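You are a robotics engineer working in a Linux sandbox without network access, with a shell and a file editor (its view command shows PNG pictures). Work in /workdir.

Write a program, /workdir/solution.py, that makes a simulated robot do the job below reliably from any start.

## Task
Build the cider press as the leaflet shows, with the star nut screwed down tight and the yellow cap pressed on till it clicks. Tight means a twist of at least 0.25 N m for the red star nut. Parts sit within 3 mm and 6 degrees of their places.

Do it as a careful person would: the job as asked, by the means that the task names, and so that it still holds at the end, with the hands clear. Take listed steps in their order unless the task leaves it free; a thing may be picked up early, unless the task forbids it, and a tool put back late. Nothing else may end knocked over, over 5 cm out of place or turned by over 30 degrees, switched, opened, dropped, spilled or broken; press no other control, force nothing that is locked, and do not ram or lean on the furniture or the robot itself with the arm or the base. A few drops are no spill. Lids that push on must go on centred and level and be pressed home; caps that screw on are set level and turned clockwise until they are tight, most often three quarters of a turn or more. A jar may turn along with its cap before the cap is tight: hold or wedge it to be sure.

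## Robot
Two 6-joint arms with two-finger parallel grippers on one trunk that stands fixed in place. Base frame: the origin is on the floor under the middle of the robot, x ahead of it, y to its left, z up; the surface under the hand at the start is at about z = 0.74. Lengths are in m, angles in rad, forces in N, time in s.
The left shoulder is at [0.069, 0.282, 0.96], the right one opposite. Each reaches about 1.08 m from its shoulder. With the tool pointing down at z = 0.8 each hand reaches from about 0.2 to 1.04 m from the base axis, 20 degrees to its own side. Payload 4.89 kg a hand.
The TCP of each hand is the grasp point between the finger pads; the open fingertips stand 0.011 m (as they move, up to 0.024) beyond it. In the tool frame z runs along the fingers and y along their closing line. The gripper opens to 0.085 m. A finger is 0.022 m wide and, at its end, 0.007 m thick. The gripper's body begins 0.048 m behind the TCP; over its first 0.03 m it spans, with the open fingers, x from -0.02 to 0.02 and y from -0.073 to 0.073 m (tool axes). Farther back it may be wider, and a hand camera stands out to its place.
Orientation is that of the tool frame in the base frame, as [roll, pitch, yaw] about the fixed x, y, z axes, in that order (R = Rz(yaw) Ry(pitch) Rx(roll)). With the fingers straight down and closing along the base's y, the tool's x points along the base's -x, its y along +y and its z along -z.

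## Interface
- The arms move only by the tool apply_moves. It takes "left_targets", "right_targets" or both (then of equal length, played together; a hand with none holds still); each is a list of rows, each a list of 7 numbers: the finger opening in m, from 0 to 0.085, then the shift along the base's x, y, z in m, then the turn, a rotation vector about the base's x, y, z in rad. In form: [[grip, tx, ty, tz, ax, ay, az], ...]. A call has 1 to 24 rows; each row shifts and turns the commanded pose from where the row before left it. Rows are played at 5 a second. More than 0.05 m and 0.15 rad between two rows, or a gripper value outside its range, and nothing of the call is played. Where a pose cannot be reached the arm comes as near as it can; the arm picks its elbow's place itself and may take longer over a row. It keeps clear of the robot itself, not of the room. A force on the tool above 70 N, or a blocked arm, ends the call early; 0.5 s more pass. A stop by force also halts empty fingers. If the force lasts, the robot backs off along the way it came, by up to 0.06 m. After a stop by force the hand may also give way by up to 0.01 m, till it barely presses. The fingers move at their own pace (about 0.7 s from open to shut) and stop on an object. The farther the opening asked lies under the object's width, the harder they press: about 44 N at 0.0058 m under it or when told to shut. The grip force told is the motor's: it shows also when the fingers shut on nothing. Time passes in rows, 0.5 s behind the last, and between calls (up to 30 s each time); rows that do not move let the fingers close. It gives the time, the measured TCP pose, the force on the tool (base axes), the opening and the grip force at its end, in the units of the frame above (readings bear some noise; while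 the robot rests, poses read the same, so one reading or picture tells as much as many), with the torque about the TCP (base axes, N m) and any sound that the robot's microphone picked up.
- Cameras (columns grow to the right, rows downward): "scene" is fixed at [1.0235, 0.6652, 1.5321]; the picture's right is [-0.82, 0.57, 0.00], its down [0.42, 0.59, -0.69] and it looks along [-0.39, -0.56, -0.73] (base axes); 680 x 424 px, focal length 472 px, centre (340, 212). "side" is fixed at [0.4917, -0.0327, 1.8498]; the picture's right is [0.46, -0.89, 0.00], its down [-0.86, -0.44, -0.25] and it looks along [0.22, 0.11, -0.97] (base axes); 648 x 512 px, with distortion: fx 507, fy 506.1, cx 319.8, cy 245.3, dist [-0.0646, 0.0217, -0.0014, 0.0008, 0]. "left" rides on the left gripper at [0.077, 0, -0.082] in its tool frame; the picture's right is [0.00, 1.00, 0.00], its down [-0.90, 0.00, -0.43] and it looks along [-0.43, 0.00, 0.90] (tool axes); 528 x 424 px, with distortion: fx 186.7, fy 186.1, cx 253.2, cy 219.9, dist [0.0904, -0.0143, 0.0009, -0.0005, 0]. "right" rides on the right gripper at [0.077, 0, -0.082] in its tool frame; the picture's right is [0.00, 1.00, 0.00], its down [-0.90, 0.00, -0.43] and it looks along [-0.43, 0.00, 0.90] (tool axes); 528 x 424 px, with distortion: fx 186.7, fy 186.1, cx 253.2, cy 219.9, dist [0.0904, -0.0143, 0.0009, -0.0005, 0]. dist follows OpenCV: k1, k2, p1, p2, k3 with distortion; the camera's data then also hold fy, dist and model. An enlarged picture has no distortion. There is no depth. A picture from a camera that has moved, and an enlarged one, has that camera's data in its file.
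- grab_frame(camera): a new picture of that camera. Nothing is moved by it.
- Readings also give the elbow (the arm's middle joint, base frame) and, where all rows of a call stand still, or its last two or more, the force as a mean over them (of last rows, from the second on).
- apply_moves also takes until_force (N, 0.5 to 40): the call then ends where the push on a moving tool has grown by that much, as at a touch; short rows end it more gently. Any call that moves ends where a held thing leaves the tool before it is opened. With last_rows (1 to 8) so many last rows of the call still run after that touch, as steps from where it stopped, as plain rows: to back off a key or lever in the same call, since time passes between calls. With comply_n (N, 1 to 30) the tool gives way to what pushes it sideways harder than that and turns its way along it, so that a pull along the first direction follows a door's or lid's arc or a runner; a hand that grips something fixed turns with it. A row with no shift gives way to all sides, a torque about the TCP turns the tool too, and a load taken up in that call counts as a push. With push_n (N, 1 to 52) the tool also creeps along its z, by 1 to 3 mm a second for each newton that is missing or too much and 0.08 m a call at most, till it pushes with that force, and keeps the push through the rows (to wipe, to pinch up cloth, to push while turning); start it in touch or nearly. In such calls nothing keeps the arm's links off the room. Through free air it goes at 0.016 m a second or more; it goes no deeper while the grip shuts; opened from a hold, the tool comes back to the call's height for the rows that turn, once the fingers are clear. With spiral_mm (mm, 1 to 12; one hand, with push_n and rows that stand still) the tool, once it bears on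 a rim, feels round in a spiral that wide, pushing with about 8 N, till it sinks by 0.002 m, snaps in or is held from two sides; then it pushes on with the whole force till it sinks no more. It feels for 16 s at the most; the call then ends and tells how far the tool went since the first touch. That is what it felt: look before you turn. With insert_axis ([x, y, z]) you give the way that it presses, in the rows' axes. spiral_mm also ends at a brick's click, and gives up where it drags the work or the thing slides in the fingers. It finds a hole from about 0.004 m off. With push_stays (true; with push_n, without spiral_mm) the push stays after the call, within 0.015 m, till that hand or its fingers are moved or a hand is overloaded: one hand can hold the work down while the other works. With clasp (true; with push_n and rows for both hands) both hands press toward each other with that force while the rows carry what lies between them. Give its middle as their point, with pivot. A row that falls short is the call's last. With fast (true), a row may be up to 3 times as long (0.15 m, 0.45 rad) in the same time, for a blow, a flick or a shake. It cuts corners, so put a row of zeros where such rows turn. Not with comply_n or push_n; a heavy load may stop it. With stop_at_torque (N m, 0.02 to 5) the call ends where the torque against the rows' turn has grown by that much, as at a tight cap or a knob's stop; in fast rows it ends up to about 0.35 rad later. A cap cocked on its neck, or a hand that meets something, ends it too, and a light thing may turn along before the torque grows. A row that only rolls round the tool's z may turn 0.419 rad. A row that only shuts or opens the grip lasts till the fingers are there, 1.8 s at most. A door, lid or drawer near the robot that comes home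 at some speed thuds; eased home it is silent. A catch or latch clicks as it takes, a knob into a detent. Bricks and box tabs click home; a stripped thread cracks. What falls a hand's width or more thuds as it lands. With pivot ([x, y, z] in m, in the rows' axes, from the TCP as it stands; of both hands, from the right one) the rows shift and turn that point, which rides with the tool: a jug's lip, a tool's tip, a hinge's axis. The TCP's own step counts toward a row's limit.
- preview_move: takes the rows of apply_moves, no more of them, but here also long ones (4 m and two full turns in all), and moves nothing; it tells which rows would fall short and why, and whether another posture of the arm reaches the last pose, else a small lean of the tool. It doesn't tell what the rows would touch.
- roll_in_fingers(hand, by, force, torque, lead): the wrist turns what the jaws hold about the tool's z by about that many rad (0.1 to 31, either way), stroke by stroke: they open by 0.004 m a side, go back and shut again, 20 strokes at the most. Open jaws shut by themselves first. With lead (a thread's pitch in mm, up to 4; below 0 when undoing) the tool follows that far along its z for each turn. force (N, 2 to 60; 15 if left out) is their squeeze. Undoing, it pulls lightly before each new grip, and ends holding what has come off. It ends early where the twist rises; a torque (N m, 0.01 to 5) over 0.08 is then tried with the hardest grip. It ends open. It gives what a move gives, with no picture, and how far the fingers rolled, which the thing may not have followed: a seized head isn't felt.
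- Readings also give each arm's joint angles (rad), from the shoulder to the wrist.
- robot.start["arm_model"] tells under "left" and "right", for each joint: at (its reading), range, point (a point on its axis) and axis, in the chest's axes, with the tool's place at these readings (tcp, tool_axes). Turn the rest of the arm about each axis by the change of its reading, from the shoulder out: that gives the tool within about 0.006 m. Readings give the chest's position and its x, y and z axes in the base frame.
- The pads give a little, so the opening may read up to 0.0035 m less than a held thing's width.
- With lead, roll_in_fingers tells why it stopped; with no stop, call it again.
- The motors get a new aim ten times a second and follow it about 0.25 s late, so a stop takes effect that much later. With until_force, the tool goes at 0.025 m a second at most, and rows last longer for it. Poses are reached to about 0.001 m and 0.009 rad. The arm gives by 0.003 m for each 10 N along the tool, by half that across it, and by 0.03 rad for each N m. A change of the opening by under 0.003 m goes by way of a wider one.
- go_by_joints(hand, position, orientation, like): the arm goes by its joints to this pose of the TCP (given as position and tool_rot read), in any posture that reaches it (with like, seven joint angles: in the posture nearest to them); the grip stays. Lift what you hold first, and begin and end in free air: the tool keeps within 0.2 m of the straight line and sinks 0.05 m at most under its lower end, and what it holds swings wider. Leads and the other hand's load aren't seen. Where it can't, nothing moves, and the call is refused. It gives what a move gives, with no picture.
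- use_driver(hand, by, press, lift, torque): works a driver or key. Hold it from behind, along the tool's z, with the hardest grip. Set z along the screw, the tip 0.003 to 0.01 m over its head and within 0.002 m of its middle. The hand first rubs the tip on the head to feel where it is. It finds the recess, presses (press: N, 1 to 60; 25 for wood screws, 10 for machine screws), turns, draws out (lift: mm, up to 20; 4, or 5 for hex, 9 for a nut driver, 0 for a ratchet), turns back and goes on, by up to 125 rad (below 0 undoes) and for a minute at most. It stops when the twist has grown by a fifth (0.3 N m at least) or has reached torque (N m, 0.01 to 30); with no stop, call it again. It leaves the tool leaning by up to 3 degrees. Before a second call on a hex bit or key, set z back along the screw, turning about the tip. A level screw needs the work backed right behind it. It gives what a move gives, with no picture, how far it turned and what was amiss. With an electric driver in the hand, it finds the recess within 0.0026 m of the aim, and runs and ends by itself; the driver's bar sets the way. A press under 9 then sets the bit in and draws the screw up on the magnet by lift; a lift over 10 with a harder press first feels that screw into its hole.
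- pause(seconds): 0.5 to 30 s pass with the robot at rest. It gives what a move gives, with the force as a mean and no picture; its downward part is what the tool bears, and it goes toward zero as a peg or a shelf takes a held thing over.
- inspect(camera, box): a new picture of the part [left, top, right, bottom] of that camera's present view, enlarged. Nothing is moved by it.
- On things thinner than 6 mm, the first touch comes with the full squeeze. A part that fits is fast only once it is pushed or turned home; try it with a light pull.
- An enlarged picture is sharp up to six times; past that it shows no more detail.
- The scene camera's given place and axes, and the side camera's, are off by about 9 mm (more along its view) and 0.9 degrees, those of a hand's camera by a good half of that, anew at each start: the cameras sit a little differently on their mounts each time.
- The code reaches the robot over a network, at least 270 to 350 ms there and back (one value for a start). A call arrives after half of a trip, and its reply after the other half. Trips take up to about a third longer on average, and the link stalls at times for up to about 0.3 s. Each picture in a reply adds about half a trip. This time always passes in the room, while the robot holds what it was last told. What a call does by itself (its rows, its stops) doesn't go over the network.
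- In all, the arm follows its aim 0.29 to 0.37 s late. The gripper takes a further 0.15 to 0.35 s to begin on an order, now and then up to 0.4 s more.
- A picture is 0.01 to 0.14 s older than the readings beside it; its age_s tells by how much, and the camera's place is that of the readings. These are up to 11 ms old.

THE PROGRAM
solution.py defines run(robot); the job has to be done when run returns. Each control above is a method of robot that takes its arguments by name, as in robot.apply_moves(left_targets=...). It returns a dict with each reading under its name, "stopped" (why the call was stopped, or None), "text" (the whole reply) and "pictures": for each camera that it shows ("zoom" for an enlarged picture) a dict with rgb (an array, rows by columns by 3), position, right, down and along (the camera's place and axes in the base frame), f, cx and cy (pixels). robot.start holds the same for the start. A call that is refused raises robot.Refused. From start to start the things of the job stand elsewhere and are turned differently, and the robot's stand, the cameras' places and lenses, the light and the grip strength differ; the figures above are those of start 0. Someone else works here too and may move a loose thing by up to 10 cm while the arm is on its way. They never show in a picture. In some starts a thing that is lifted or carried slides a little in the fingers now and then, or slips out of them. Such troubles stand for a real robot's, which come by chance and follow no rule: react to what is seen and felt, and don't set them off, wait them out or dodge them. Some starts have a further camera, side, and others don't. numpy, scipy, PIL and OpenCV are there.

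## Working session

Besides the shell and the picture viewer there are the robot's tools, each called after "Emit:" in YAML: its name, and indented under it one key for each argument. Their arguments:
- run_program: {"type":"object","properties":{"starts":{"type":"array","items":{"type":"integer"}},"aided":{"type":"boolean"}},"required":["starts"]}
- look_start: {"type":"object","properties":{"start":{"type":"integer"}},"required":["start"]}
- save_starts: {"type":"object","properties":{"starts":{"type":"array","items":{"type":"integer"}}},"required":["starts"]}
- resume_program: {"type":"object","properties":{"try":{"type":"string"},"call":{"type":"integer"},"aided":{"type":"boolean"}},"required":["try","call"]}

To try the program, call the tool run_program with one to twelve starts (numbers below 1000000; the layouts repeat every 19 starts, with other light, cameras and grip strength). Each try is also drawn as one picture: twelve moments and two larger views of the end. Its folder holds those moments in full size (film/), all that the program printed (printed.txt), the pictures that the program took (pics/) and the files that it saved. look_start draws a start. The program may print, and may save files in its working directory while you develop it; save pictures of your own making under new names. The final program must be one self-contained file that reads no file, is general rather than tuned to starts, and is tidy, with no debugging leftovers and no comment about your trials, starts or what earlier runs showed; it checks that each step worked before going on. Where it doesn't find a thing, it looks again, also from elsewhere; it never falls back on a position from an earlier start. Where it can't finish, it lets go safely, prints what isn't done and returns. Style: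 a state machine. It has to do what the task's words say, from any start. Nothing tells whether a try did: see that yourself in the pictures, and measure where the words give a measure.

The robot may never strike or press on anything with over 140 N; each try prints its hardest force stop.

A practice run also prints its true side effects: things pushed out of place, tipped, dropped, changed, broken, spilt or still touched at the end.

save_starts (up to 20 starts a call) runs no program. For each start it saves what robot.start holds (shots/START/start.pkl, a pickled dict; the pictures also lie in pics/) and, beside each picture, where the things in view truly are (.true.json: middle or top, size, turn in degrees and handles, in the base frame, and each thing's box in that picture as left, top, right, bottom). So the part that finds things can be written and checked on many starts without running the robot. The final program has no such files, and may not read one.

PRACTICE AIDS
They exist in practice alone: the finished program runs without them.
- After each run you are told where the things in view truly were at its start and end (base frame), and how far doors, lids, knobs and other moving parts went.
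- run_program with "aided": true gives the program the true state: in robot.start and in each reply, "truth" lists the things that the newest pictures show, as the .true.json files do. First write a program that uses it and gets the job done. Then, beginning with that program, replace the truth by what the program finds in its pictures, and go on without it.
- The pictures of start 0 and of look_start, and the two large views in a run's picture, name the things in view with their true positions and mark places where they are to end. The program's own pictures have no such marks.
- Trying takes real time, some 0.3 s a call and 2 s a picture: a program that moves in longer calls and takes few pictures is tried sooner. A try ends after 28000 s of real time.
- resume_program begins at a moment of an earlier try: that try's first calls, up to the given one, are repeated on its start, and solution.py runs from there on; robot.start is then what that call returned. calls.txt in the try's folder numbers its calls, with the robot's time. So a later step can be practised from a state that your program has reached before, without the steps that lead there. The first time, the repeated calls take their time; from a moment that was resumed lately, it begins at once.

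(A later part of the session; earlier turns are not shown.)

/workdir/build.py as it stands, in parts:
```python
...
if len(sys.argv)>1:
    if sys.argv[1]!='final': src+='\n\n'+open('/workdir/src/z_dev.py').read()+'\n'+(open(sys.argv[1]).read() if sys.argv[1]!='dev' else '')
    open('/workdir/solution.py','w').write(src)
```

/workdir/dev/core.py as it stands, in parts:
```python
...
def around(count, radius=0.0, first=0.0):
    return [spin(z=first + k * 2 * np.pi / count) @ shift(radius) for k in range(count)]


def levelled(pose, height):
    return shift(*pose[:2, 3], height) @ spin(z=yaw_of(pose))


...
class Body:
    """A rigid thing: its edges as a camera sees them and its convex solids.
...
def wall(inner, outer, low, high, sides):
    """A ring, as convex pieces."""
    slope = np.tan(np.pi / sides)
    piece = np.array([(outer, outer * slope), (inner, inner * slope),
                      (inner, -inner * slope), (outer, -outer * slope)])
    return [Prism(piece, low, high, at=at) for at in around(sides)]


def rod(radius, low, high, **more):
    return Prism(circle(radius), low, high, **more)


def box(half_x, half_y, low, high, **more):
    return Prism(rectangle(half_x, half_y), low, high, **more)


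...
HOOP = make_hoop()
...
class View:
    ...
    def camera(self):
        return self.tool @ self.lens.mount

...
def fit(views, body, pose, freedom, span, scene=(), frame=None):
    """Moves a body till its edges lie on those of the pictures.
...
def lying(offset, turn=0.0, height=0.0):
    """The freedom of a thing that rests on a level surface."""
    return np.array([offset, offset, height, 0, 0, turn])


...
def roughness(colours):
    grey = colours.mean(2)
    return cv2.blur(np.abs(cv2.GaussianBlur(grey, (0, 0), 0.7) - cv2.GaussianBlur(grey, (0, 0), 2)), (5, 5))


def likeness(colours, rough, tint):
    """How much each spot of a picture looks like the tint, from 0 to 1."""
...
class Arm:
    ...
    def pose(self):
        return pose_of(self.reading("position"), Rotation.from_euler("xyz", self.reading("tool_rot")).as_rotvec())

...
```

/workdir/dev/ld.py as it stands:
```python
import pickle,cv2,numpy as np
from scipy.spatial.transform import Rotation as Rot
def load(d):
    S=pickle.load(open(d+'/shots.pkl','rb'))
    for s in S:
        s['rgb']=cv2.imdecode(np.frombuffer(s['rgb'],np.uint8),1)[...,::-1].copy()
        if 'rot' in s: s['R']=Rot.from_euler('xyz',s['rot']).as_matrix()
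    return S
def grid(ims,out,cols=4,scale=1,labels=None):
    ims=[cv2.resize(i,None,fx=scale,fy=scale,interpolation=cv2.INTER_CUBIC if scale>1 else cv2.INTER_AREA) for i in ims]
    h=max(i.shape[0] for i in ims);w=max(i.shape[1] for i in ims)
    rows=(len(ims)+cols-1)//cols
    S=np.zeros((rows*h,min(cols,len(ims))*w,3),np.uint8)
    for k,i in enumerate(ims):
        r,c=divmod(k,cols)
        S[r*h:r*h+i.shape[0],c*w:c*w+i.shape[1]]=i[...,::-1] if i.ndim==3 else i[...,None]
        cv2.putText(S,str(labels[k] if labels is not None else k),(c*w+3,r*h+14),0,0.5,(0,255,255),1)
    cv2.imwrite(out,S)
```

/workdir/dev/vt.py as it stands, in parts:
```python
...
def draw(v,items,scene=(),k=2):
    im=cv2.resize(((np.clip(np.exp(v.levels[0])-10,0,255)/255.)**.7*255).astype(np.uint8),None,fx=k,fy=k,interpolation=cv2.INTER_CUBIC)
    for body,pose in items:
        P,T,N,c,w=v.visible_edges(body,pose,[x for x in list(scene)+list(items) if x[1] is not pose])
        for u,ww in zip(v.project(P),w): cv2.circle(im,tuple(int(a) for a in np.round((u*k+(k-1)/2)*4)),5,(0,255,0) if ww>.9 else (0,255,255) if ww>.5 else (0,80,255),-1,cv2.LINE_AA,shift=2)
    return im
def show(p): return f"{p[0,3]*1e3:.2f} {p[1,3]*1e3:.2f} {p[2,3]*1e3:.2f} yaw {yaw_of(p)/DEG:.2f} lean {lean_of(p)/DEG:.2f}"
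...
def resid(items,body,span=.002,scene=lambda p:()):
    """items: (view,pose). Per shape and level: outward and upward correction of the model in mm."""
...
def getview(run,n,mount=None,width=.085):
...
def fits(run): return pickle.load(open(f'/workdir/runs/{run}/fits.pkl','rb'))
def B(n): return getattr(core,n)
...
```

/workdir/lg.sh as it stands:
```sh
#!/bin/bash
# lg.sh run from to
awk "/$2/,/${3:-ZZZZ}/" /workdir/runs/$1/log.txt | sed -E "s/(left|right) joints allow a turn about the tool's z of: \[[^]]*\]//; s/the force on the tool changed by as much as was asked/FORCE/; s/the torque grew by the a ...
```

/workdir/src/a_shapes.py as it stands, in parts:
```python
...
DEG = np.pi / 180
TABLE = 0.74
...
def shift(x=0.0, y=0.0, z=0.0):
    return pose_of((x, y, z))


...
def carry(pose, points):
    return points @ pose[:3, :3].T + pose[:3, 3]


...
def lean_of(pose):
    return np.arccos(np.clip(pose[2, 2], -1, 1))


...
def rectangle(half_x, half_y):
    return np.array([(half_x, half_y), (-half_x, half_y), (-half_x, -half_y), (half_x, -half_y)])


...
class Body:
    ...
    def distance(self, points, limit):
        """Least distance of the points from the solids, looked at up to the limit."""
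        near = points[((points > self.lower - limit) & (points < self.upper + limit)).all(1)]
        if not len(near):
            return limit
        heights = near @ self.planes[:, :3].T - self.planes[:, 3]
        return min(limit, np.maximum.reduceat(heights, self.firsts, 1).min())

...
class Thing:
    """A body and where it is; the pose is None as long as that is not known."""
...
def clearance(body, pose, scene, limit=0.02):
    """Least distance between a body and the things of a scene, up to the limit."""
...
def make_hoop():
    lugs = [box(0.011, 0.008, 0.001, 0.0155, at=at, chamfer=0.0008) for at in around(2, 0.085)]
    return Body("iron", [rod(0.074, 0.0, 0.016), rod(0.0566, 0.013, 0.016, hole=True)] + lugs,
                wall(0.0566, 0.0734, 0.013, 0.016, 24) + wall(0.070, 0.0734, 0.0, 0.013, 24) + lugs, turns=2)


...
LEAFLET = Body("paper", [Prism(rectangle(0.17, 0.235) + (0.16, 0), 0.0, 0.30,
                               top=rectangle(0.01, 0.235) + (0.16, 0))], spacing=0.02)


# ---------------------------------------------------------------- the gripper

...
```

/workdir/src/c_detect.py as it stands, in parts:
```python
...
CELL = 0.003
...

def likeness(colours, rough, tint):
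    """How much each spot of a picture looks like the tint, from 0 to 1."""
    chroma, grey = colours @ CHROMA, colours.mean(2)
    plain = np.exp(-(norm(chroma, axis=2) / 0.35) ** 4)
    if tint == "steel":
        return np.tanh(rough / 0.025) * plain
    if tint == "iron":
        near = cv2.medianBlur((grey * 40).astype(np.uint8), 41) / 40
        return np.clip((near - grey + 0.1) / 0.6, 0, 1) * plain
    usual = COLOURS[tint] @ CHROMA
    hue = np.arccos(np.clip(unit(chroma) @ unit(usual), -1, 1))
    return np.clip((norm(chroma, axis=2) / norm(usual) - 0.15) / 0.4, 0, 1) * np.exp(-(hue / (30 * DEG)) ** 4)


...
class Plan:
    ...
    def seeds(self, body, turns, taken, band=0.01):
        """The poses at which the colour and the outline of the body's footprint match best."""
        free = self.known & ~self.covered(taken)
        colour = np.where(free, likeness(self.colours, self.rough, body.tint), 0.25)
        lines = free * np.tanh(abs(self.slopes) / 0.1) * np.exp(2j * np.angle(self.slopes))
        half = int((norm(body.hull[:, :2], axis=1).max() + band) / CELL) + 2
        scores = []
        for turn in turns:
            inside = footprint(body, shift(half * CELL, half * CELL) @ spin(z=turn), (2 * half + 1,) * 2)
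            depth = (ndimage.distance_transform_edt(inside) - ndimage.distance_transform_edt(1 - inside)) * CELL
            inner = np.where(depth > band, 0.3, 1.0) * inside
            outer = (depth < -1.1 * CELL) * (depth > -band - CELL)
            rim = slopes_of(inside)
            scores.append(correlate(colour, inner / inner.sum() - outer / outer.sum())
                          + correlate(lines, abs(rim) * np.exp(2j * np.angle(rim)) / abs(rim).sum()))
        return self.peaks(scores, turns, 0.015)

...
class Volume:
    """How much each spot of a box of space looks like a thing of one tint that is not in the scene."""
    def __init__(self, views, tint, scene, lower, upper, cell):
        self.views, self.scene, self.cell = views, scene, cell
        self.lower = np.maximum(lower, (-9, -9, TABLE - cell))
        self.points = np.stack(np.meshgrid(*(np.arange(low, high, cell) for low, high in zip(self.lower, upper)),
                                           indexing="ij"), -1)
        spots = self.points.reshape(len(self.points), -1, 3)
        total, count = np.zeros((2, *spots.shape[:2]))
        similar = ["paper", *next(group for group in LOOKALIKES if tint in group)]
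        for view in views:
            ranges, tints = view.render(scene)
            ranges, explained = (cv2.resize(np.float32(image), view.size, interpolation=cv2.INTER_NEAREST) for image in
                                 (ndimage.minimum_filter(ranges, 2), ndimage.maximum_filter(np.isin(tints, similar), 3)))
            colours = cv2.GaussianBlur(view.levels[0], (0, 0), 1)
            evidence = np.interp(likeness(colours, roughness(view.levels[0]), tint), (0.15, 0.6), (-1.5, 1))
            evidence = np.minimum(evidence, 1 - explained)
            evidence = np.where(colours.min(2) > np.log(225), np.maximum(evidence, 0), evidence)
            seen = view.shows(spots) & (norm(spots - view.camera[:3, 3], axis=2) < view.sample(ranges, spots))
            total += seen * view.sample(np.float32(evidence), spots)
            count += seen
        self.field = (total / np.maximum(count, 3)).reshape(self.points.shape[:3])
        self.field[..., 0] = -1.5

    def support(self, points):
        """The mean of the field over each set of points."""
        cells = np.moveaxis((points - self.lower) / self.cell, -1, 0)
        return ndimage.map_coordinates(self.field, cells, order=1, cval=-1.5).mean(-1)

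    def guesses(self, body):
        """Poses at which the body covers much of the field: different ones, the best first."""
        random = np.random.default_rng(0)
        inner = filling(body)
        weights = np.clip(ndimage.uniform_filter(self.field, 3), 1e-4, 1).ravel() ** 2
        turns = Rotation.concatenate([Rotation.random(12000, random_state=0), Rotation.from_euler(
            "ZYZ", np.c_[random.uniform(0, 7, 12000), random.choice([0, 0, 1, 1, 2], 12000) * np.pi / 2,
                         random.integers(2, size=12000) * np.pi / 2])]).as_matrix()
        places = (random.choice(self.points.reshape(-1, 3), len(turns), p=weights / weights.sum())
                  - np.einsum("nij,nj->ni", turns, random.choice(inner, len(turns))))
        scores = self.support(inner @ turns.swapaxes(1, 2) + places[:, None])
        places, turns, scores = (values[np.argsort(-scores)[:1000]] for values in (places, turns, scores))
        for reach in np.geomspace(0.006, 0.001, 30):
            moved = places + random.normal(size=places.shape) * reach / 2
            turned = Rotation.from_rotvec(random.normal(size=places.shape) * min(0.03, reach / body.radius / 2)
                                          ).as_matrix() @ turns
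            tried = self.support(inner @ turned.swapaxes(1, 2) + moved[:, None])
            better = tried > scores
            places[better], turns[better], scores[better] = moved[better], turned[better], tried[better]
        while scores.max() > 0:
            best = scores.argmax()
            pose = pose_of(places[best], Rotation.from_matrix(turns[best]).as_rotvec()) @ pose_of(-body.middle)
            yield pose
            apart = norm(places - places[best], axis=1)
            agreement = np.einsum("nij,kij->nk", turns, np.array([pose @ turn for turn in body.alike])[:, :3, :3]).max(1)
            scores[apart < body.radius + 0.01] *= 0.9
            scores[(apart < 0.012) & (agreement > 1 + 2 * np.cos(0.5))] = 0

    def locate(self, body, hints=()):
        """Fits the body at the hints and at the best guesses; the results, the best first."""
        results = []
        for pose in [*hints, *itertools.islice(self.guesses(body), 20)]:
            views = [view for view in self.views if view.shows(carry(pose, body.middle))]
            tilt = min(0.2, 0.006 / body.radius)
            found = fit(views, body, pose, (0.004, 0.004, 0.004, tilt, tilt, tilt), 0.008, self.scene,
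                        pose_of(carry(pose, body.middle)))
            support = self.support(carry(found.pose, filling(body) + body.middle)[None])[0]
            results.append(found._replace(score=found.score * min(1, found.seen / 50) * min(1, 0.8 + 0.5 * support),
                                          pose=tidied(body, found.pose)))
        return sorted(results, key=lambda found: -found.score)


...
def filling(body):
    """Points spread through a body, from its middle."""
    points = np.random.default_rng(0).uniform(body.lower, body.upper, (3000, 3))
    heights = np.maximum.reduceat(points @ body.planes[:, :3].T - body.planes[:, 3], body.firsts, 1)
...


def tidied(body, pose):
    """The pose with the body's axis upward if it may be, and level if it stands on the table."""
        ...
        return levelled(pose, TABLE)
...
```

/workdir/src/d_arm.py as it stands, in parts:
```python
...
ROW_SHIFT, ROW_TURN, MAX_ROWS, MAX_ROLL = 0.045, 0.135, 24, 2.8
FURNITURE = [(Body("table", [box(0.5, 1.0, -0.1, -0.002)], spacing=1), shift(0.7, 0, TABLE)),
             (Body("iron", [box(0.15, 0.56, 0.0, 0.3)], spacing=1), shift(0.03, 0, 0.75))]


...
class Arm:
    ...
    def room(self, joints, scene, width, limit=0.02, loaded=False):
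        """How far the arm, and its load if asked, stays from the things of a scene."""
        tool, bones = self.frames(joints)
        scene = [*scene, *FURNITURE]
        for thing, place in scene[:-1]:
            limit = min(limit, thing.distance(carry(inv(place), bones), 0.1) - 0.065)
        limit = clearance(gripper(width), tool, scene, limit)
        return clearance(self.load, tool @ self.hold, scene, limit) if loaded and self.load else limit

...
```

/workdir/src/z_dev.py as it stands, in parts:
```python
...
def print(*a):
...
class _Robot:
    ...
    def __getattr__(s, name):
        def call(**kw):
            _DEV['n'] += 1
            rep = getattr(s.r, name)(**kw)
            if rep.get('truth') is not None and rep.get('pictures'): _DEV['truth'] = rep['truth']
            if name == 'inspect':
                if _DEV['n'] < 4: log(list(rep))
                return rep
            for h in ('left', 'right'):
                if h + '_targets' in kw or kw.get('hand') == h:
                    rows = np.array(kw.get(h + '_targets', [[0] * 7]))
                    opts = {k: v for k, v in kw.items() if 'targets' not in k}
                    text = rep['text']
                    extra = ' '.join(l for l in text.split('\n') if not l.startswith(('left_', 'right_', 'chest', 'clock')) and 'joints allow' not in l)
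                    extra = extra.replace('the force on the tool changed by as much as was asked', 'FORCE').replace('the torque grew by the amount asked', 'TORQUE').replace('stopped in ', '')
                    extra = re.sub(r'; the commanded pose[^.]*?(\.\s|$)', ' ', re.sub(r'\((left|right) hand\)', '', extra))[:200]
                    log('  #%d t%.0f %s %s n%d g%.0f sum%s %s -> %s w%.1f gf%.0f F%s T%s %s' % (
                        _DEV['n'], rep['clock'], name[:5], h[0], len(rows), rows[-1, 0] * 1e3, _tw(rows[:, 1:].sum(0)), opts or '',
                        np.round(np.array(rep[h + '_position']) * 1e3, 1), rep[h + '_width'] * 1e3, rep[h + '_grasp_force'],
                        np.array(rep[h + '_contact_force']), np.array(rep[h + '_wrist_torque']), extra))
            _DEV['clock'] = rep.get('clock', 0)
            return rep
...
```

```bash
cd /workdir; ./lg.sh 011_start38 '== place top hoop' '== check' | grep '^ #[0-9]* t' | cut -c1-230; ./lg.sh 011_start20 '== place top hoop' '== pick press' | cut -c1-230;  ./lg.sh 011_start20 '#355 ' '#358' | cut -c1-230; ./lg.sh 011_start20 '== place yellow' 'ZZ' | cut -c1-230
cat > dev/t20.py <<'E'
from vt import *
import sys
run=sys.argv[1]; L=pickle.load(open(f'/workdir/runs/{run}/locs.pkl','rb'))[int(sys.argv[2])]
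ims=[]
for n in L['views'][:4]:
    v=getview(run,n); body=B(L['name'])
    ims.append(draw(v,[(body,L['results'][0][0])],[(B(b),p) for b,p in L['scene']],k=1))
    colours = cv2.GaussianBlur(v.levels[0], (0, 0), 1)
    ims.append(np.dstack([(likeness(colours, roughness(v.levels[0]), body.tint)*255).astype(np.uint8)]*3))
grid(ims,'/workdir/s1.png',4,.7,[str(i) for i in range(len(ims))])
E
cd dev && python3 t20.py 011_start38 14
```

```text
 #370 t966 r n23 g0 sum(-112.6 127.6 200.4 | 0.6 0 -78.2) -> [751.3 6. 997.8] w17.9 gf35 F[ 0. 0.5 -1.1] T[-0.13 0. -0.04] 
 #372 t969 r n5 g0 sum(3.2 0.8 -72.5 | -0.3 0.7 0) -> [754.9 7.6 925.8] w17.9 gf34 F[-0.6 1.7 -1.6] T[-0.13 -0.03 0.01] 
 #374 t971 r n2 g0 sum(-0.1 -1.7 -10.3 | 0.5 0 0.2) -> [754.4 6.2 915.8] w17.9 gf35 F[ 0.4 0. -1. ] T[-0.13 0.01 -0.02] 
 #375 t975 r n13 g0 sum(0.3 -0.3 -61.3 | 0 0 0) {'until_force': 6} -> [756. 4.6 898.5] w17.9 gf35 F[0. 0. 0.6] T[-0.06 -0.01 -0.02] row 13 : FORCE 
 #376 t977 r n1 g32 sum(0 0 0 | 0 0 0) -> [755.5 4.5 898.7] w32.5 gf0 F[ 0.5 0. -0.2] T[-0.02 0.01 0.03] 
 #377 t979 r n5 g32 sum(0 0 50.0 | 0 0 0) -> [754.8 5.3 947.7] w32.5 gf0 F[-0.2 -0.5 0.2] T[-0.03 -0.02 0. ] 
== place top hoop #226 t516 cpu81
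 #227 t522 r n19 g0 sum(-60.0 276.9 197.3 | -0.2 0.2 44.2) -> [685.3 101.4 995.9] w17.9 gf20 F[-0.4 -0.5 -1.7] T[0.13 0.07 0.02] 
 #228 fit HOOP s0.92 n169 [718.3 18.4 966.6 y111.8 l0.6] d(0.7 0.1 0.4 | -0.3 -0.7 0.1) truth-fit [0.6 0.6 1.4] yaw 112.0 tilt 0
 #228 fit HOOP s0.93 n169 [718.4 18.4 966.6 y111.8 l0.7] d(0.8 0.1 0.3 | -0.4 -0.8 0.1) truth-fit [0.5 0.6 1.4] yaw 112.0 tilt 0
 #228 fit PAN+2 s0.79 n487 [719.5 19.3 740.4 y-68.1 l0.3] d(-0.3 0.2 -0.3 | -0.1 0 0) truth-fit [-0.4 -0.3 -0.4] yaw -68.0 tilt 0
 #229 t525 r n5 g0 sum(0.2 1.6 -70.4 | -0.6 -0.6 0.1) -> [686.5 102.8 926.1] w17.9 gf20 F[ 0.2 -0.4 -1.7] T[0.1 0.07 0.02] 
 #230 fit HOOP s0.91 n170 [720.5 20.0 897.5 y112.3 l0.1] d(0 -0.1 0 | -0.1 -0.1 -0.1) truth-fit [0.5 0. 1.5] yaw 112.0 tilt 1
 #230 fit HOOP s0.91 n170 [720.5 20.0 897.5 y112.3 l0.1] d(0 -0.1 0.1 | -0.1 -0.1 -0.1) truth-fit [0.4 0. 1.5] yaw 112.0 tilt 1
 #230 fit PAN+2 s0.82 n413 [719.6 19.5 740.5 y-68.1 l0.3] d(0.1 0.1 0.2 | -0.1 0 0) truth-fit [-0.4 -0.6 -0.5] yaw -68.0 tilt 0
 #231 t527 r n2 g0 sum(-1.0 0.5 -9.5 | -0.2 -0.3 -0.4) -> [685.5 103.3 916.9] w17.9 gf20 F[-0.6 0.5 -0.9] T[ 0.12 0.05 -0.03] 
 #232 t531 r n13 g0 sum(0 0 -61.3 | 0 0 0) {'until_force': 6} -> [685.4 104.2 899.8] w17.9 gf20 F[-0.1 -0.4 1.3] T[ 0.06 0.08 -0.02] row 13 : FORCE 
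 height -0.8 off (-0.3 0.7 -0.2 | -0.3 -0.2 -0.2)
== release top hoop #232 t531 cpu83
 #233 t532 r n1 g32 sum(0 0 0 | 0 0 0) -> [685.4 104.2 899.9] w31.7 gf0 F[0.8 0.7 1. ] T[-0.01 0.01 0.02] 
 #234 t534 r n5 g32 sum(0 0 50.0 | 0 0 0) -> [685.1 103.7 949.9] w31.7 gf0 F[-0.3 -0.2 0. ] T[ 0. -0.01 0. ] 
== check top hoop #234 t534 cpu83
 #235 fit PAN+2 s0.83 n366 [719.3 19.7 740.3 y-68.1 l0.2] d(-0.3 0.2 -0.2 | 0.1 0 -0.1) truth-fit [-0.1 -0.7 -0.3] yaw -68.0 tilt 0
 #235 fit HOOP s0.93 n232 [718.5 21.5 870.7 y-67.8 l0.2] d(-0.7 1.4 -1.8 | 0.2 0.4 0.2) truth-fit [ 0.5 -0.5 1.3] yaw 112.0 tilt 0
 misplacement [1.45 2.09 0.49]
== pick pressing plate #235 t534 cpu84
 #355 t851 r n3 g85 sum(0.1 0.4 -19.0 | 0 0.2 0.2) -> [718.9 20.6 944.4] w85.1 gf0 F[-0.4 -0.3 -0.6] T[-0.04 0.02 0.01] 
 #356 t854 r n1 g0 sum(0 0 0 | 0 0 0) -> [718.9 20.2 944.5] w76.1 gf19 F[-2.3 -0.3 2.1] T[-0.37 0.29 -0.02] 
 #357 t858 r n18 g0 sum(0 0 0 | 0 0 -138.8) {'push_n': 5, 'stop_at_torque': 0.2} -> [720. 19.7 943.1] w76.1 gf20 F[ 0.9 -0.7 2.6] T[-0.37 0.01 -0.23] row 18 : TORQUE 
== tighten star nut #357 t858 cpu100
 #358 t861 r n6 g0 sum(0 0 0 | 0 0 -0.9) {'push_n': 10} -> [719.9 19.7 943. ] w76.1 gf20 F[-0.3 -1.9 9.2] T[-0.03 0.04 0.15] 
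== place yellow cap #440 t1066 cpu132
 #441 t1071 l n17 g0 sum(-122.6 -119.4 199.4 | 0.1 0 -21.3) -> [719.5 19.3 998.7] w20.1 gf20 F[ 0.4 0.1 -0.1] T[ 0.02 -0.03 0.01] 
 #442 fit CAP s0.87 n33 [719.6 19.1 969.5 y-28.1 l0.5] d(-0.1 -0.1 0.3 | -0.1 -0.2 0) 
 #442 fit CAP s0.90 n34 [721.1 18.5 967.4 y-28.1 l0.9] d(-1.6 0 2.4 | -0.2 -0.6 0) 
 #442 fit PAN+7 s0.71 n824 [719.3 19.1 741.0 y-68.3 l0.0] d(-0.1 -0.4 0.1 | 0 0 -0.1) truth-fit [-0.4 0.1 -1. ] yaw -68.0 tilt 0
 #443 t1074 l n2 g0 sum(-0.2 0 -9.5 | 0.2 0.5 -0.2) -> [719.7 19.4 988.6] w20.1 gf20 F[ 0.9 -0.8 0.2] T[ 0.03 -0.03 -0.01] 
 #444 t1077 l n12 g0 sum(0 0 -18.0 | 0 0 0) {'until_force': 5} -> [719.7 19.4 976.6] w20.1 gf20 F[-0.3 -0.6 1. ] T[ 0.01 -0.02 0. ] row 12 : FORCE 
 height 0.4 off (0.4 0.1 0.4 | 0.1 -0.1 -0.3)
 #445 t1087 l n5 g0 sum(0 0 0 | 0 0 0) {'push_n': 20, 'spiral_mm': 3, 'insert_axis': [0, 0, -1]} -> [720.2 19.3 968.3] w19.6 gf20 F[-0.1 0.1 1.6] T[ 0.03 -0.04 -0.05] the left tool went since the first touch: [0.0007, 0, -0.008] h
== press yellow cap #445 t1087 cpu133
 #446 t1089 l n5 g0 sum(0 0 0 | 0 0 0) {'push_n': 25} -> [720.1 19.3 968.1] w19.6 gf20 F[-3.2 2.9 24.3] T[ 0.13 -0.05 0.01] 
== release yellow cap #446 t1089 cpu133
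 #447 t1092 l n1 g34 sum(0 0 0 | 0 0 0) -> [720.2 19.2 968.2] w33.9 gf0 F[-1.5 0. -0.1] T[ 0.03 -0.02 -0.01] 
 #448 t1094 l n5 g34 sum(0 0 50.0 | 0 0 0) -> [ 719.8 19.7 1004.6] w33.9 gf0 F[ 0.4 -0.3 -1.2] T[ 0.03 -0.04 0. ] 
== check yellow cap #448 t1094 cpu133
 #449 fit PAN+7 s0.72 n829 [719.4 19.5 741.0 y-68.3 l0.1] d(0.1 0.4 0 | 0 0 0.1) truth-fit [-0.5 -0.2 -1. ] yaw -68.0 tilt 0
 #449 fit CAP s0.86 n69 [719.0 19.5 947.4 y-68.3 l0.9] d(-0.2 0.3 0.4 | -0.9 -0.2 0) 
 misplacement [0.17 0.48 0.91]
== finish #449 t1094 cpu133
 #450 t1099 l n13 g34 sum(-60.5 462.6 122.2 | 0.2 -0.8 29.9) -> [ 660.1 480.8 1125.9] w33.9 gf0 F[0.4 0.3 0. ] T[-0.01 -0.01 -0.01] 
 #451 t1102 l n12 g34 sum(-259.3 197.7 33.2 | 0.6 -0.3 27.5) -> [ 400.3 679.8 1160. ] w33.9 gf0 F[0. 0.7 0.3] T[ 0.02 -0.05 0. ] 
```

View /workdir/s1.png

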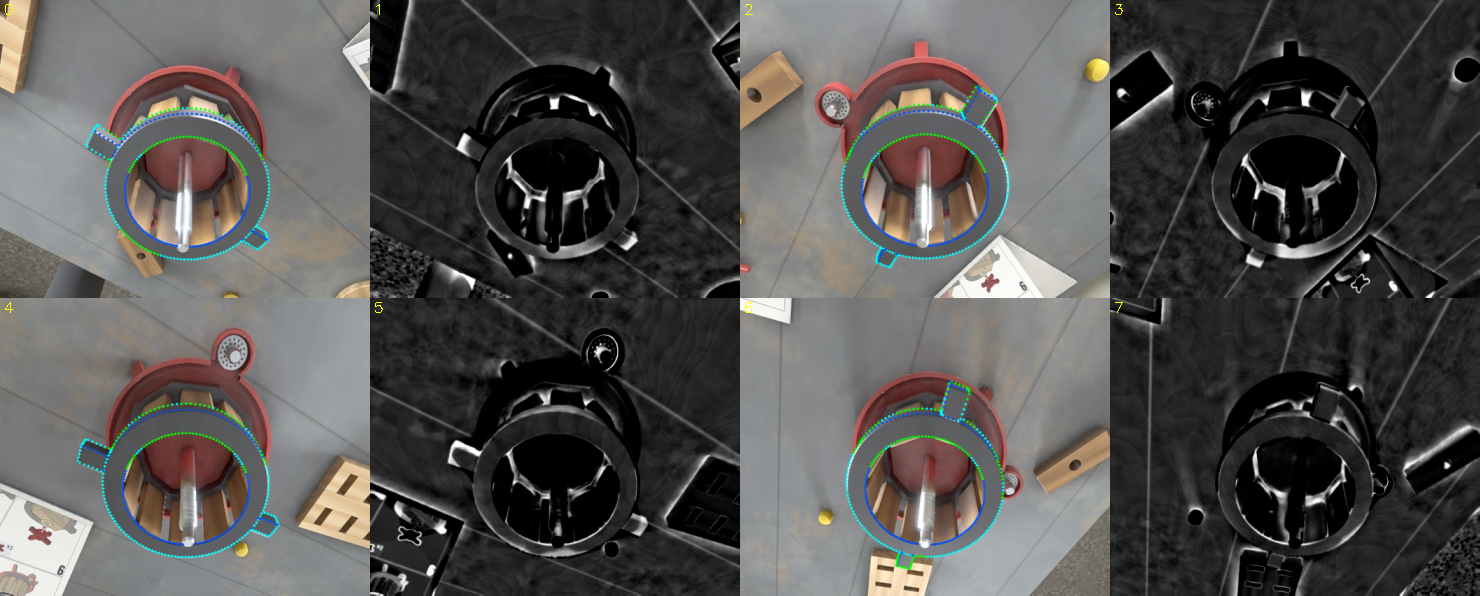

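```bash
cd /workdir; grep -h "heard" runs/011_start20/log.txt | sed 's/.*T\[//' | cut -c1-260; grep -n "^39[4-7]" runs/011_start20/calls.txt | cut -c1-200
cat > dev/t21.py <<'E'
from vt import *
items=[]
for run,ns,z in (('011_start38',[384,386,388,390,378],.872),('011_start20',[235],.872),('011_start38',[365],.74)):
    F=fits(run)
    for n in ns:
        try: v=getview(run,n)
        except Exception as e: print(n,'no view'); continue
        f=[f for f in F if f['items'][0][0]=='HOOP' and f['views'][0][0] in (378,235,365)]
        f=min(f,key=lambda f:abs(f['views'][0][0]-n))
        sc=[(B(b),p) for b,p in f['scene']]
        g=fit([v],HOOP,levelled(f['pose'],z),lying(.002,.02,.003),.003,sc)
        r=fit([v],HOOP,levelled(f['pose'],z),lying(.002,.02),.003,sc)
        print(run,n,'%.2f'%g.score,show(g.pose),'|','%.2f'%r.score,show(r.pose)); items.append((v,r.pose,sc))
S={id(p):s for v,p,s in items}
resid([(v,p) for v,p,s in items],HOOP,scene=lambda p:S[id(p)])
E
cd dev; python3 t21.py
```

```text
 0.03 -0.04 -0.05] the left tool went since the first touch: [0.0007, 0.0, -0.008] heard: snap row 5 : it sank and bears again, or is held from two sides 
394:394 960.4 s apply_moves
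395:395 962.9 s apply_moves
396:396 964.0 s apply_moves
397:397 965.6 s apply_moves
011_start38 384 0.79 749.87 95.31 870.91 yaw -86.63 lean 0.00 | 0.78 750.18 95.48 872.00 yaw -86.71 lean 0.00
011_start38 386 0.74 750.71 94.85 870.04 yaw -86.80 lean 0.00 | 0.74 750.81 95.70 872.00 yaw -86.85 lean 0.00
011_start38 388 0.75 751.52 96.04 869.70 yaw -86.36 lean 0.00 | 0.76 750.84 96.15 872.00 yaw -86.62 lean 0.00
011_start38 390 0.71 750.22 96.10 871.01 yaw -86.55 lean 0.00 | 0.69 750.45 96.00 872.00 yaw -86.61 lean 0.00
011_start38 378 0.89 750.54 95.22 870.85 yaw -86.43 lean 0.00 | 0.83 750.95 95.51 872.00 yaw -86.66 lean 0.00
011_start20 235 0.93 718.42 21.45 870.71 yaw -67.91 lean 0.00 | 0.84 718.52 21.11 872.00 yaw -67.83 lean 0.00
011_start38 365 0.75 776.84 -108.71 739.51 yaw -8.73 lean 0.00 | 0.73 776.77 -108.70 740.00 yaw -8.43 lean 0.00
(0, 'low', 0.6) 36 out 0.02 up 0.40 med -0.02 mad 0.12 resp 1.53
(0, 'low', 1.0) 113 out 0.32 up 2.96 med -0.28 mad 0.16 resp 0.59
(0, 'side', 1.0) 32 out 0.28 up 0.00 med 0.31 mad 0.28 resp 0.85
(0, 'top', 0.35) 164 out 0.22 up 1.03 med 0.04 mad 0.25 resp 1.17
(0, 'top', 0.6) 591 out 0.36 up -1.38 med -0.23 mad 0.23 resp 1.48
(0, 'top', 1.0) 38 out 0.17 up -1.00 med -0.28 mad 0.15 resp 0.76
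(1, 'top', 0.35) 638 out 0.27 up 1.14 med -0.07 mad 0.33 resp 1.74
(1, 'top', 0.6) 23 out -0.02 up -0.13 med -0.06 mad 0.18 resp 2.40
(1, 'top', 1.0) 161 out -0.13 up 0.27 med -0.05 mad 0.11 resp 0.61
(2, 'low', 0.6) 13 out 0.62 up 1.83 med -0.20 mad 0.04 resp 1.87
(2, 'side', 0.6) 20 out 0.09 up 0.00 med 0.10 mad 0.32 resp 1.85
(2, 'top', 0.35) 39 out -0.02 up -1.45 med 0.34 mad 0.11 resp 0.95
(2, 'top', 0.6) 73 out 0.15 up -0.45 med -0.00 mad 0.18 resp 1.69
(3, 'low', 1.0) 16 out -0.18 up -0.71 med 0.02 mad 0.24 resp 0.55
(3, 'side', 0.6) 16 out 0.10 up 0.00 med 0.06 mad 0.60 resp 1.32
(3, 'top', 0.35) 35 out 0.18 up 0.07 med 0.15 mad 0.28 resp 0.89
(3, 'top', 0.6) 43 out 0.15 up -0.34 med 0.03 mad 0.19 resp 1.81
(3, 'top', 1.0) 17 out 1.57 up -2.18 med 0.74 mad 0.17 resp 0.57
```

```bash
cd /workdir; cat > solution.py <<'E'
import numpy as np
def run(robot):
    for k in range(40):
        r = robot.apply_moves(left_targets=[[0,0,0,0,0,0,-0.03]]*2+[[0,0,0,0,0,0,0]]*2)
        print(k, np.round(r['left_wrist_torque'],2), r['left_position'], r['left_tool_rot'][2], r['left_width'], [l for l in r['text'].split('\n') if 'heard' in l], r['stopped'])
        if any('heard' in l for l in r['text'].split('\n')) or abs(r['left_wrist_torque'][2])>2.5: break
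E
```

```text
(no output)
```

Emit:
resume_program:
  try: "011_start20"
  call: 396

```text
start 20: the program ran to its end; ended at 1034 s after 40 calls; force stops 0; side effects: none; picture: runs/012_start20/film.png
truly, at the start (base frame, m): cider press pan middle [0.708, 0.015, 0.848], turned -68.0 degrees; slotted foot ring middle [0.548, 0.247, 0.748], turned -95.0 degrees; oak stave middle [0.758, 0.386, 0.796], turned -109.0 degrees; oak stave middle [0.744, 0.344, 0.796], turned -109.0 degrees; oak stave middle [0.729, 0.302, 0.796], turned -109.0 degrees; oak stave middle [0.715, 0.261, 0.796], turned -109.0 degrees; oak stave middle [0.701, 0.219, 0.796], turned -109.0 degrees; oak stave middle [0.809, 0.368, 0.796], turned -109.0 degrees; oak stave middle [0.795, 0.326, 0.796], turned -109.0 degrees; oak stave middle [0.781, 0.285, 0.796], turned -109.0 degrees; oak stave middle [0.766, 0.243, 0.796], turned -109.0 degrees; oak stave middle [0.752, 0.202, 0.796], turned -109.0 degrees; top hoop middle [0.712, -0.258, 0.748], turned 68.0 degrees; pressing plate middle [0.585, -0.454, 0.785], turned 95.0 degrees; pressure block middle [0.516, 0.032, 0.751], turned 109.0 degrees; thrust ring middle [0.533, -0.091, 0.745], turned 5.0 degrees
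truly, at the end (base frame, m): cider press pan middle [0.708, 0.015, 0.848], turned -68.0 degrees; slotted foot ring middle [0.725, 0.018, 0.797], turned -137.0 degrees; oak stave middle [0.757, 0.522, 0.796], turned -107.0 degrees; oak stave middle [0.744, 0.48, 0.796], turned -107.0 degrees; oak stave middle [0.781, -0.108, 0.745], turned 13.0 degrees; oak stave middle [0.79, 0.026, 0.835], turned -172.0 degrees; oak stave middle [0.784, -0.011, 0.836], turned -29.0 degrees; oak stave middle [0.809, 0.506, 0.796], turned -107.0 degrees; oak stave middle [0.795, 0.464, 0.796], turned -107.0 degrees; oak stave middle [0.783, 0.426, 0.796], turned -107.0 degrees; oak stave middle [0.705, -0.179, 0.745], turned -33.0 degrees; oak stave middle [0.619, 0.098, 0.754], turned 8.0 degrees; top hoop middle [0.746, 0.014, 0.846], turned 102.0 degrees; pressing plate middle [0.719, 0.019, 0.881], turned 170.0 degrees; pressure block middle [0.509, -0.004, 0.758], turned 123.0 degrees; thrust ring middle [0.533, -0.091, 0.745], turned 5.0 degrees
0.01 -0.05  0.01] [0.7089, -0.0409, 0.9538] -0.419 0.0003 [] None
5 [-0.03 -0.03  0.  ] [0.7077, -0.0431, 0.9538] -0.421 0.0003 [] None
6 [-0.02 -0.02 -0.02] [0.7072, -0.0448, 0.9536] -0.429 0.0003 [] None
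7 [ 0.   -0.03  0.  ] [0.7059, -0.0469, 0.9539] -0.429 0.0003 [] None
8 [-0.02  0.    0.  ] [0.7046, -0.0481, 0.9539] -0.438 0.0003 [] None
9 [-0.01 -0.01 -0.02] [0.7034, -0.0506, 0.9539] -0.438 0.0003 [] None
10 [-0.03  0.   -0.02] [0.7026, -0.0522, 0.9537] -0.445 0.0003 [] None
11 [ 0.    0.01 -0.05] [0.7018, -0.054, 0.9537] -0.45 0.0003 [] None
12 [-0.02  0.03  0.  ] [0.7012, -0.056, 0.9539] -0.45 0.0003 [] None
13 [0.04 0.03 0.02] [0.6991, -0.0577, 0.9537] -0.461 0.0003 [] None
14 [0.02 0.03 0.  ] [0.6984, -0.0597, 0.9538] -0.461 0.0003 [] None
15 [0.   0.04 0.04] [0.6976, -0.0615, 0.9538] -0.469 0.0003 [] None
16 [0.01 0.01 0.02] [0.6958, -0.0631, 0.954] -0.469 0.0003 [] None
17 [-0.01 -0.01 -0.01] [0.6951, -0.0648, 0.954] -0.469 0.0003 [] None
18 [0.04 0.   0.  ] [0.6937, -0.0671, 0.9536] -0.478 0.0003 [] None
19 [-0.03 -0.02 -0.03] [0.6932, -0.0689, 0.9537] -0.48 0.0003 [] None
20 [-0.03  0.01  0.02] [0.6911, -0.0704, 0.9538] -0.489 0.0003 [] None
21 [ 0.   -0.01 -0.01] [0.6905, -0.0724, 0.9537] -0.489 0.0003 [] None
22 [-0.01 -0.01  0.  ] [0.6897, -0.0739, 0.9537] -0.496 0.0003 [] None
23 [0.02 0.   0.01] [0.6879, -0.0754, 0.9538] -0.496 0.0003 [] None
24 [-0.01  0.02 -0.02] [0.6872, -0.0774, 0.9538] -0.504 0.0003 [] None
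25 [ 0.   -0.01  0.02] [0.6855, -0.0793, 0.9537] -0.504 0.0003 [] None
26 [-0.02  0.05 -0.01] [0.6851, -0.0813, 0.9536] -0.513 0.0003 [] None
27 [-0.02  0.04 -0.01] [0.6834, -0.0827, 0.9538] -0.513 0.0003 [] None
28 [0.04 0.02 0.01] [0.6824, -0.0845, 0.954] -0.52 0.0003 [] None
29 [0.   0.02 0.  ] [0.6807, -0.0859, 0.9541] -0.52 0.0003 [] None
30 [-0.01  0.01  0.  ] [0.68, -0.0877, 0.9539] -0.529 0.0003 [] None
31 [ 0.    0.   -0.02] [0.6789, -0.0901, 0.954] -0.529 0.0003 [] None
32 [-0.01 -0.02 -0.02] [0.6778, -0.0913, 0.9541] -0.539 0.0003 [] None
33 [ 0.03  0.01 -0.03] [0.6761, -0.093, 0.9538] -0.539 0.0003 [] None
34 [0.   0.02 0.03] [0.6753, -0.0949, 0.9539] -0.54 0.0003 [] None
35 [-0.01 -0.01  0.01] [0.6736, -0.0962, 0.9541] -0.548 0.0003 [] None
36 [ 0.   -0.04  0.01] [0.6727, -0.0983, 0.9542] -0.55 0.0003 [] None
37 [-0.04 -0.02  0.01] [0.671, -0.0997, 0.9541] -0.559 0.0003 [] None
38 [ 0.   -0.03 -0.01] [0.6702, -0.102, 0.954] -0.559 0.0003 [] None
39 [-0.01 -0.01  0.  ] [0.6685, -0.1034, 0.9542] -0.559 0.0003 [] None
```

```bash
cd /workdir; cat > dev/t21.py <<'E'
from vt import *
cases=[]
for run,ns,z in (('011_start38',[384,386,388,390,378],.872),('011_start20',[235],.872),('011_start38',[365],.74),('011_start38',[373],.899),('011_start20',[230],.899)):
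    F=fits(run)
    for n in ns:
        v=getview(run,n)
        f=[f for f in F if f['items'][0][0]=='HOOP' and f['views'][0][0] in (378,235,365,373,230)]
        f=min(f,key=lambda f:abs(f['views'][0][0]-n))
        cases.append((v,f['pose'],z,[(B(b),p) for b,p in f['scene']]))
for R,ch,r,top in ((.074,0,.0566,.016),(.074,.0008,.0566,.016),(.0737,0,.0566,.016),(.0735,0,.0565,.016),(.0735,0,.057,.016),(.0735,0.0005,.056,.016)):
    lugs = [box(0.011, 0.008, 0.001, 0.0155, at=at, chamfer=0.0008) for at in around(2, 0.085)]
    H=Body("iron", [rod(R, 0.0, top,chamfer=ch), rod(r, 0.013, top, hole=True)] + lugs, wall(0.0566, 0.0734, 0.013, 0.016, 24) + wall(0.070, 0.0734, 0.0, 0.013, 24) + lugs, turns=2)
    G=[(fit([v],H,p,(.002,.002,.003,.005,.005,.02),.003,sc),z) for v,p,z,sc in cases]
    print(R,ch,r,np.array([g.pose[2,3]-z for g,z in G])*1e3,'%.3f'%np.mean([g.score for g,z in G]))
E
cd dev; python3 t21.py
```

```text
0.074 0 0.0566 [-1.82 -1.2  -0.34 -1.4  -1.17 -1.3  -0.75 -1.42 -1.49] 0.827
0.074 0.0008 0.0566 [-0.99 -0.5   0.79 -0.45 -0.93  0.85  0.11 -0.36  0.1 ] 0.827
0.0737 0 0.0566 [-1.15 -0.78  0.23 -0.89 -0.98 -0.78 -0.12 -0.9  -0.23] 0.817
0.0735 0 0.0565 [-0.67 -0.27  0.7  -0.35 -0.67 -0.76  0.27 -0.65 -0.05] 0.817
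0.0735 0 0.057 [-1.28 -0.7   0.09 -0.43 -0.4   0.35  0.23 -0.68  0.28] 0.823
0.0735 0.0005 0.056 [ 0.34  0.69  1.82  0.71  0.43  0.21  0.85 -0.1  -0.33] 0.815
```

```bash
cd /workdir; python3 - <<'E'
import re
def sub(f,a,b,n=1):
    s=open(f).read(); assert s.count(a)>=1,(f,a); open(f,'w').write(s.replace(a,b))
sub('src/a_shapes.py','[rod(0.074, 0.0, 0.016), rod(0.0566','[rod(0.074, 0.0, 0.016, chamfer=0.0008), rod(0.0566')
sub('src/d_arm.py','''FURNITURE = [(Body("table", [box(0.5, 1.0, -0.1, -0.002)], spacing=1), shift(0.7, 0, TABLE)),
             (Body("iron", [box(0.15, 0.56, 0.0, 0.3)], spacing=1), shift(0.03, 0, 0.75))]
''','')
sub('src/d_arm.py','''        scene = [*scene, *FURNITURE]
        for thing, place in scene[:-1]:
            limit = min(limit, thing.distance(carry(inv(place), bones), 0.1) - 0.065)
''','''        for thing, place in [*scene, BENCH]:
            limit = min(limit, thing.distance(carry(inv(place), bones), 0.1) - 0.065)
        scene = [*scene, BENCH, TRUNK]
''')
sub('src/a_shapes.py','''top=rectangle(0.01, 0.235) + (0.16, 0))], spacing=0.02)
''','''top=rectangle(0.01, 0.235) + (0.16, 0))], spacing=0.02)
BENCH = Thing(Body("table", [box(0.5, 1.0, -0.1, -0.002)], spacing=1), shift(0.7, 0, TABLE))
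TRUNK = Thing(Body("iron", [box(0.15, 0.56, 0.0, 0.3)], spacing=1), shift(0.03, 0, 0.75))
''')
sub('src/c_detect.py','def likeness(colours, rough, tint):\n    """How much each spot of a picture looks like the tint, from 0 to 1."""',
 'def likeness(colours, rough, tint, pixel):\n    """How much each spot of a picture, with pixels of the given size, looks like the tint: 0 to 1."""')
sub('src/c_detect.py','astype(np.uint8), 41) / 40','astype(np.uint8), min(255, int(0.12 / pixel) | 1)) / 40')
sub('src/c_detect.py','likeness(self.colours, self.rough, body.tint)','likeness(self.colours, self.rough, body.tint, CELL)')
sub('src/c_detect.py','''            evidence = np.interp(likeness(colours, roughness(view.levels[0]), tint), (0.15, 0.6), (-1.5, 1))
''','''            pixel = (view.camera[2, 3] - TABLE) / view.focal
            evidence = np.interp(likeness(colours, roughness(view.levels[0]), tint, pixel), (0.15, 0.6), (-1.5, 1))
''')
sub('src/c_detect.py','''    def guesses(self, body):''','''    def footing(self, body, pose):
        """1 for a pose that touches the table or a known thing, less for one in the air."""
        air = max(0, clearance(body, pose, [*self.scene, BENCH], 0.05) - 0.002)
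        return 1 / (1 + (air / (0.004 + self.cell)) ** 2)

    def guesses(self, body):''')
sub('src/c_detect.py','''        for pose in [*hints, *itertools.islice(self.guesses(body), 20)]:''','''        likely = (pose for pose in self.guesses(body) if self.footing(body, pose) > 0.25)
        for pose in [*hints, *itertools.islice(likely, 20)]:''')
sub('src/c_detect.py','''            results.append(found._replace(score=found.score * min(1, found.seen / 50) * min(1, 0.8 + 0.5 * support),
                                          pose=tidied(body, found.pose)))''','''            trust = min(1, found.seen / 50) * min(1, 0.8 + 0.5 * support) * self.footing(body, found.pose)
            results.append(found._replace(score=found.score * trust, pose=tidied(body, found.pose)))''')
sub('src/z_dev.py',"-> %s w%.1f gf%.0f","-> %s y%.1f w%.1f gf%.0f")
sub('src/z_dev.py',"np.round(np.array(rep[h + '_position']) * 1e3, 1), rep","np.round(np.array(rep[h + '_position']) * 1e3, 1), rep[h + '_tool_rot'][2] / DEG, rep")
E
python3 build.py; cat > dev/t22.py <<'E'
from vt import *
import sys
run=sys.argv[1]; LL=pickle.load(open(f'/workdir/runs/{run}/locs.pkl','rb'))
for k in map(int,sys.argv[2:]):
    L=LL[k]; body=B(L['name']); V=[getview(run,n) for n in L['views']]; t=time.time()
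    vol=Volume(V,body.tint,[(B(b),p) for b,p in L['scene']],L['lower'],L['upper']+1e-6,L['cell'])
    R=vol.locate(body,L['hints'])
    print(k,L['name'],'%.0fs'%(time.time()-t),[np.round(np.array(t['centre'])*1e3) for t in L['truth']][:1])
    for f in R[:4]: print('    s%.2f n%d'%(f.score,f.seen),np.round(carry(f.pose,body.middle)*1e3,1),'lean %.0f'%(lean_of(f.pose)/DEG),'sup %.2f'%vol.support(carry(f.pose, filling(body) + body.middle)[None])[0],'foot %.2f'%vol.footing(body,f.pose))
E
cd dev; python3 t22.py 011_start38 1 6 11 12 14 15; python3 t22.py 011_start20 0 2 3
```

```text
1 FOOT 10s [array([569., 236., 748.])]
    s0.64 n664 [568.1 235.2 749. ] lean 178 sup 0.43 foot 1.00
    s0.63 n731 [568.4 235.  748. ] lean 0 sup 0.48 foot 1.00
    s0.47 n277 [ 928.1 -489.1  808.5] lean 82 sup 0.30 foot 1.00
    s0.46 n260 [ 548.3 -493.2  810.2] lean 84 sup 0.45 foot 1.00
6 FOOT 11s [array([569., 236., 748.])]
    s0.62 n644 [568.4 235.1 751. ] lean 177 sup 0.38 foot 1.00
    s0.60 n709 [569.  235.4 748. ] lean 0 sup 0.38 foot 1.00
    s0.55 n329 [ 802.4 -486.2  805.8] lean 100 sup 0.42 foot 1.00
    s0.53 n277 [ 818.4 -494.8  805.3] lean 103 sup 0.42 foot 1.00
11 FOOT 10s [array([569., 236., 748.])]
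    s0.88 n581 [568.4 235.6 747.7] lean 180 sup 0.56 foot 1.00
    s0.88 n625 [568.4 235.5 748. ] lean 0 sup 0.51 foot 1.00
    s0.88 n625 [568.3 235.5 748. ] lean 0 sup 0.52 foot 1.00
    s0.86 n627 [568.4 235.5 748. ] lean 0 sup 0.51 foot 1.00
12 FOOT 11s [array([569., 236., 748.])]
    s0.84 n1256 [568.8 236.5 748. ] lean 0 sup 0.63 foot 1.00
    s0.84 n1256 [568.8 236.5 748. ] lean 0 sup 0.64 foot 1.00
    s0.84 n1256 [568.8 236.5 748. ] lean 0 sup 0.63 foot 1.00
    s0.84 n1256 [568.8 236.5 748. ] lean 0 sup 0.63 foot 1.00
14 HOOP 6s [array([750.,  96., 880.])]
    s0.50 n1441 [750.5  95.8 880.4] lean 0 sup -0.29 foot 1.00
    s0.50 n1441 [750.5  95.8 880.4] lean 0 sup -0.29 foot 1.00
    s0.50 n1441 [750.5  95.9 880.5] lean 0 sup -0.29 foot 1.00
    s0.29 n36 [749.9 103.7 762.3] lean 2 sup 0.00 foot 1.00
15 HOOP 10s [array([750.,  96., 880.])]
    s0.70 n224 [ 559.8 -488.5  811.1] lean 98 sup 0.40 foot 1.00
    s0.66 n256 [ 856.1 -486.7  825.7] lean 98 sup 0.30 foot 1.00
    s0.65 n220 [ 890.  -486.3  831.6] lean 98 sup 0.26 foot 1.00
    s0.58 n543 [ 590.  -489.5  819.7] lean 96 sup 0.38 foot 1.00
0 NUT 18s []
    s0.62 n1030 [719.7  19.9 932.9] lean 0 sup 0.46 foot 1.00
    s0.62 n1028 [719.7  19.9 932.9] lean 0 sup 0.51 foot 1.00
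    s0.62 n1030 [719.7  19.9 932.9] lean 0 sup 0.46 foot 1.00
    s0.46 n1053 [719.6  19.8 942. ] lean 180 sup 0.48 foot 1.00
2 CAP 6s []
    s0.72 n63 [842.5 137.9 749. ] lean 0 sup -0.11 foot 1.00
    s0.49 n63 [838.5 138.2 757.3] lean 7 sup -0.10 foot 0.66
    s0.29 n84 [839.  138.6 756.5] lean 95 sup -0.13 foot 0.72
    s0.24 n64 [829.9 134.2 752.1] lean 150 sup -0.12 foot 1.00
3 CAP 6s []
    s0.78 n276 [841.5 138.3 749. ] lean 0 sup 0.39 foot 1.00
    s0.78 n277 [841.9 138.3 749. ] lean 0 sup 0.40 foot 1.00
    s0.70 n278 [841.9 138.5 749. ] lean 0 sup 0.21 foot 1.00
    s0.70 n277 [841.9 138.4 749. ] lean 0 sup 0.22 foot 1.00
```

```bash
cd /workdir; cat > dev/t23.py <<'E'
from vt import *
ims=[]
for run,n in (('011_start38',69),('011_start38',62),('011_start20',424),('011_start20',4),('008_start54',12),('008_start32',12)):
    try: v=getview(run,n)
    except Exception as e: print(run,n,e); continue
    r=roughness(v.levels[0]); m=cv2.medianBlur(np.uint8(np.clip(r*2550,0,255)),21)
    ims+= [draw(v,[],k=1),cv2.applyColorMap(m,cv2.COLORMAP_JET)[...,::-1].copy()]
grid(ims,'/workdir/s1.png',4,.65,[str(i) for i in range(len(ims))])
E
cd dev; grep inspect ../runs/011_start38/calls.txt | sed -n '24,36p' | cut -d' ' -f1 | xargs; python3 t23.py
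```

```text
59 62 63 65 66 68 69 71 72 75 77 79 81
```

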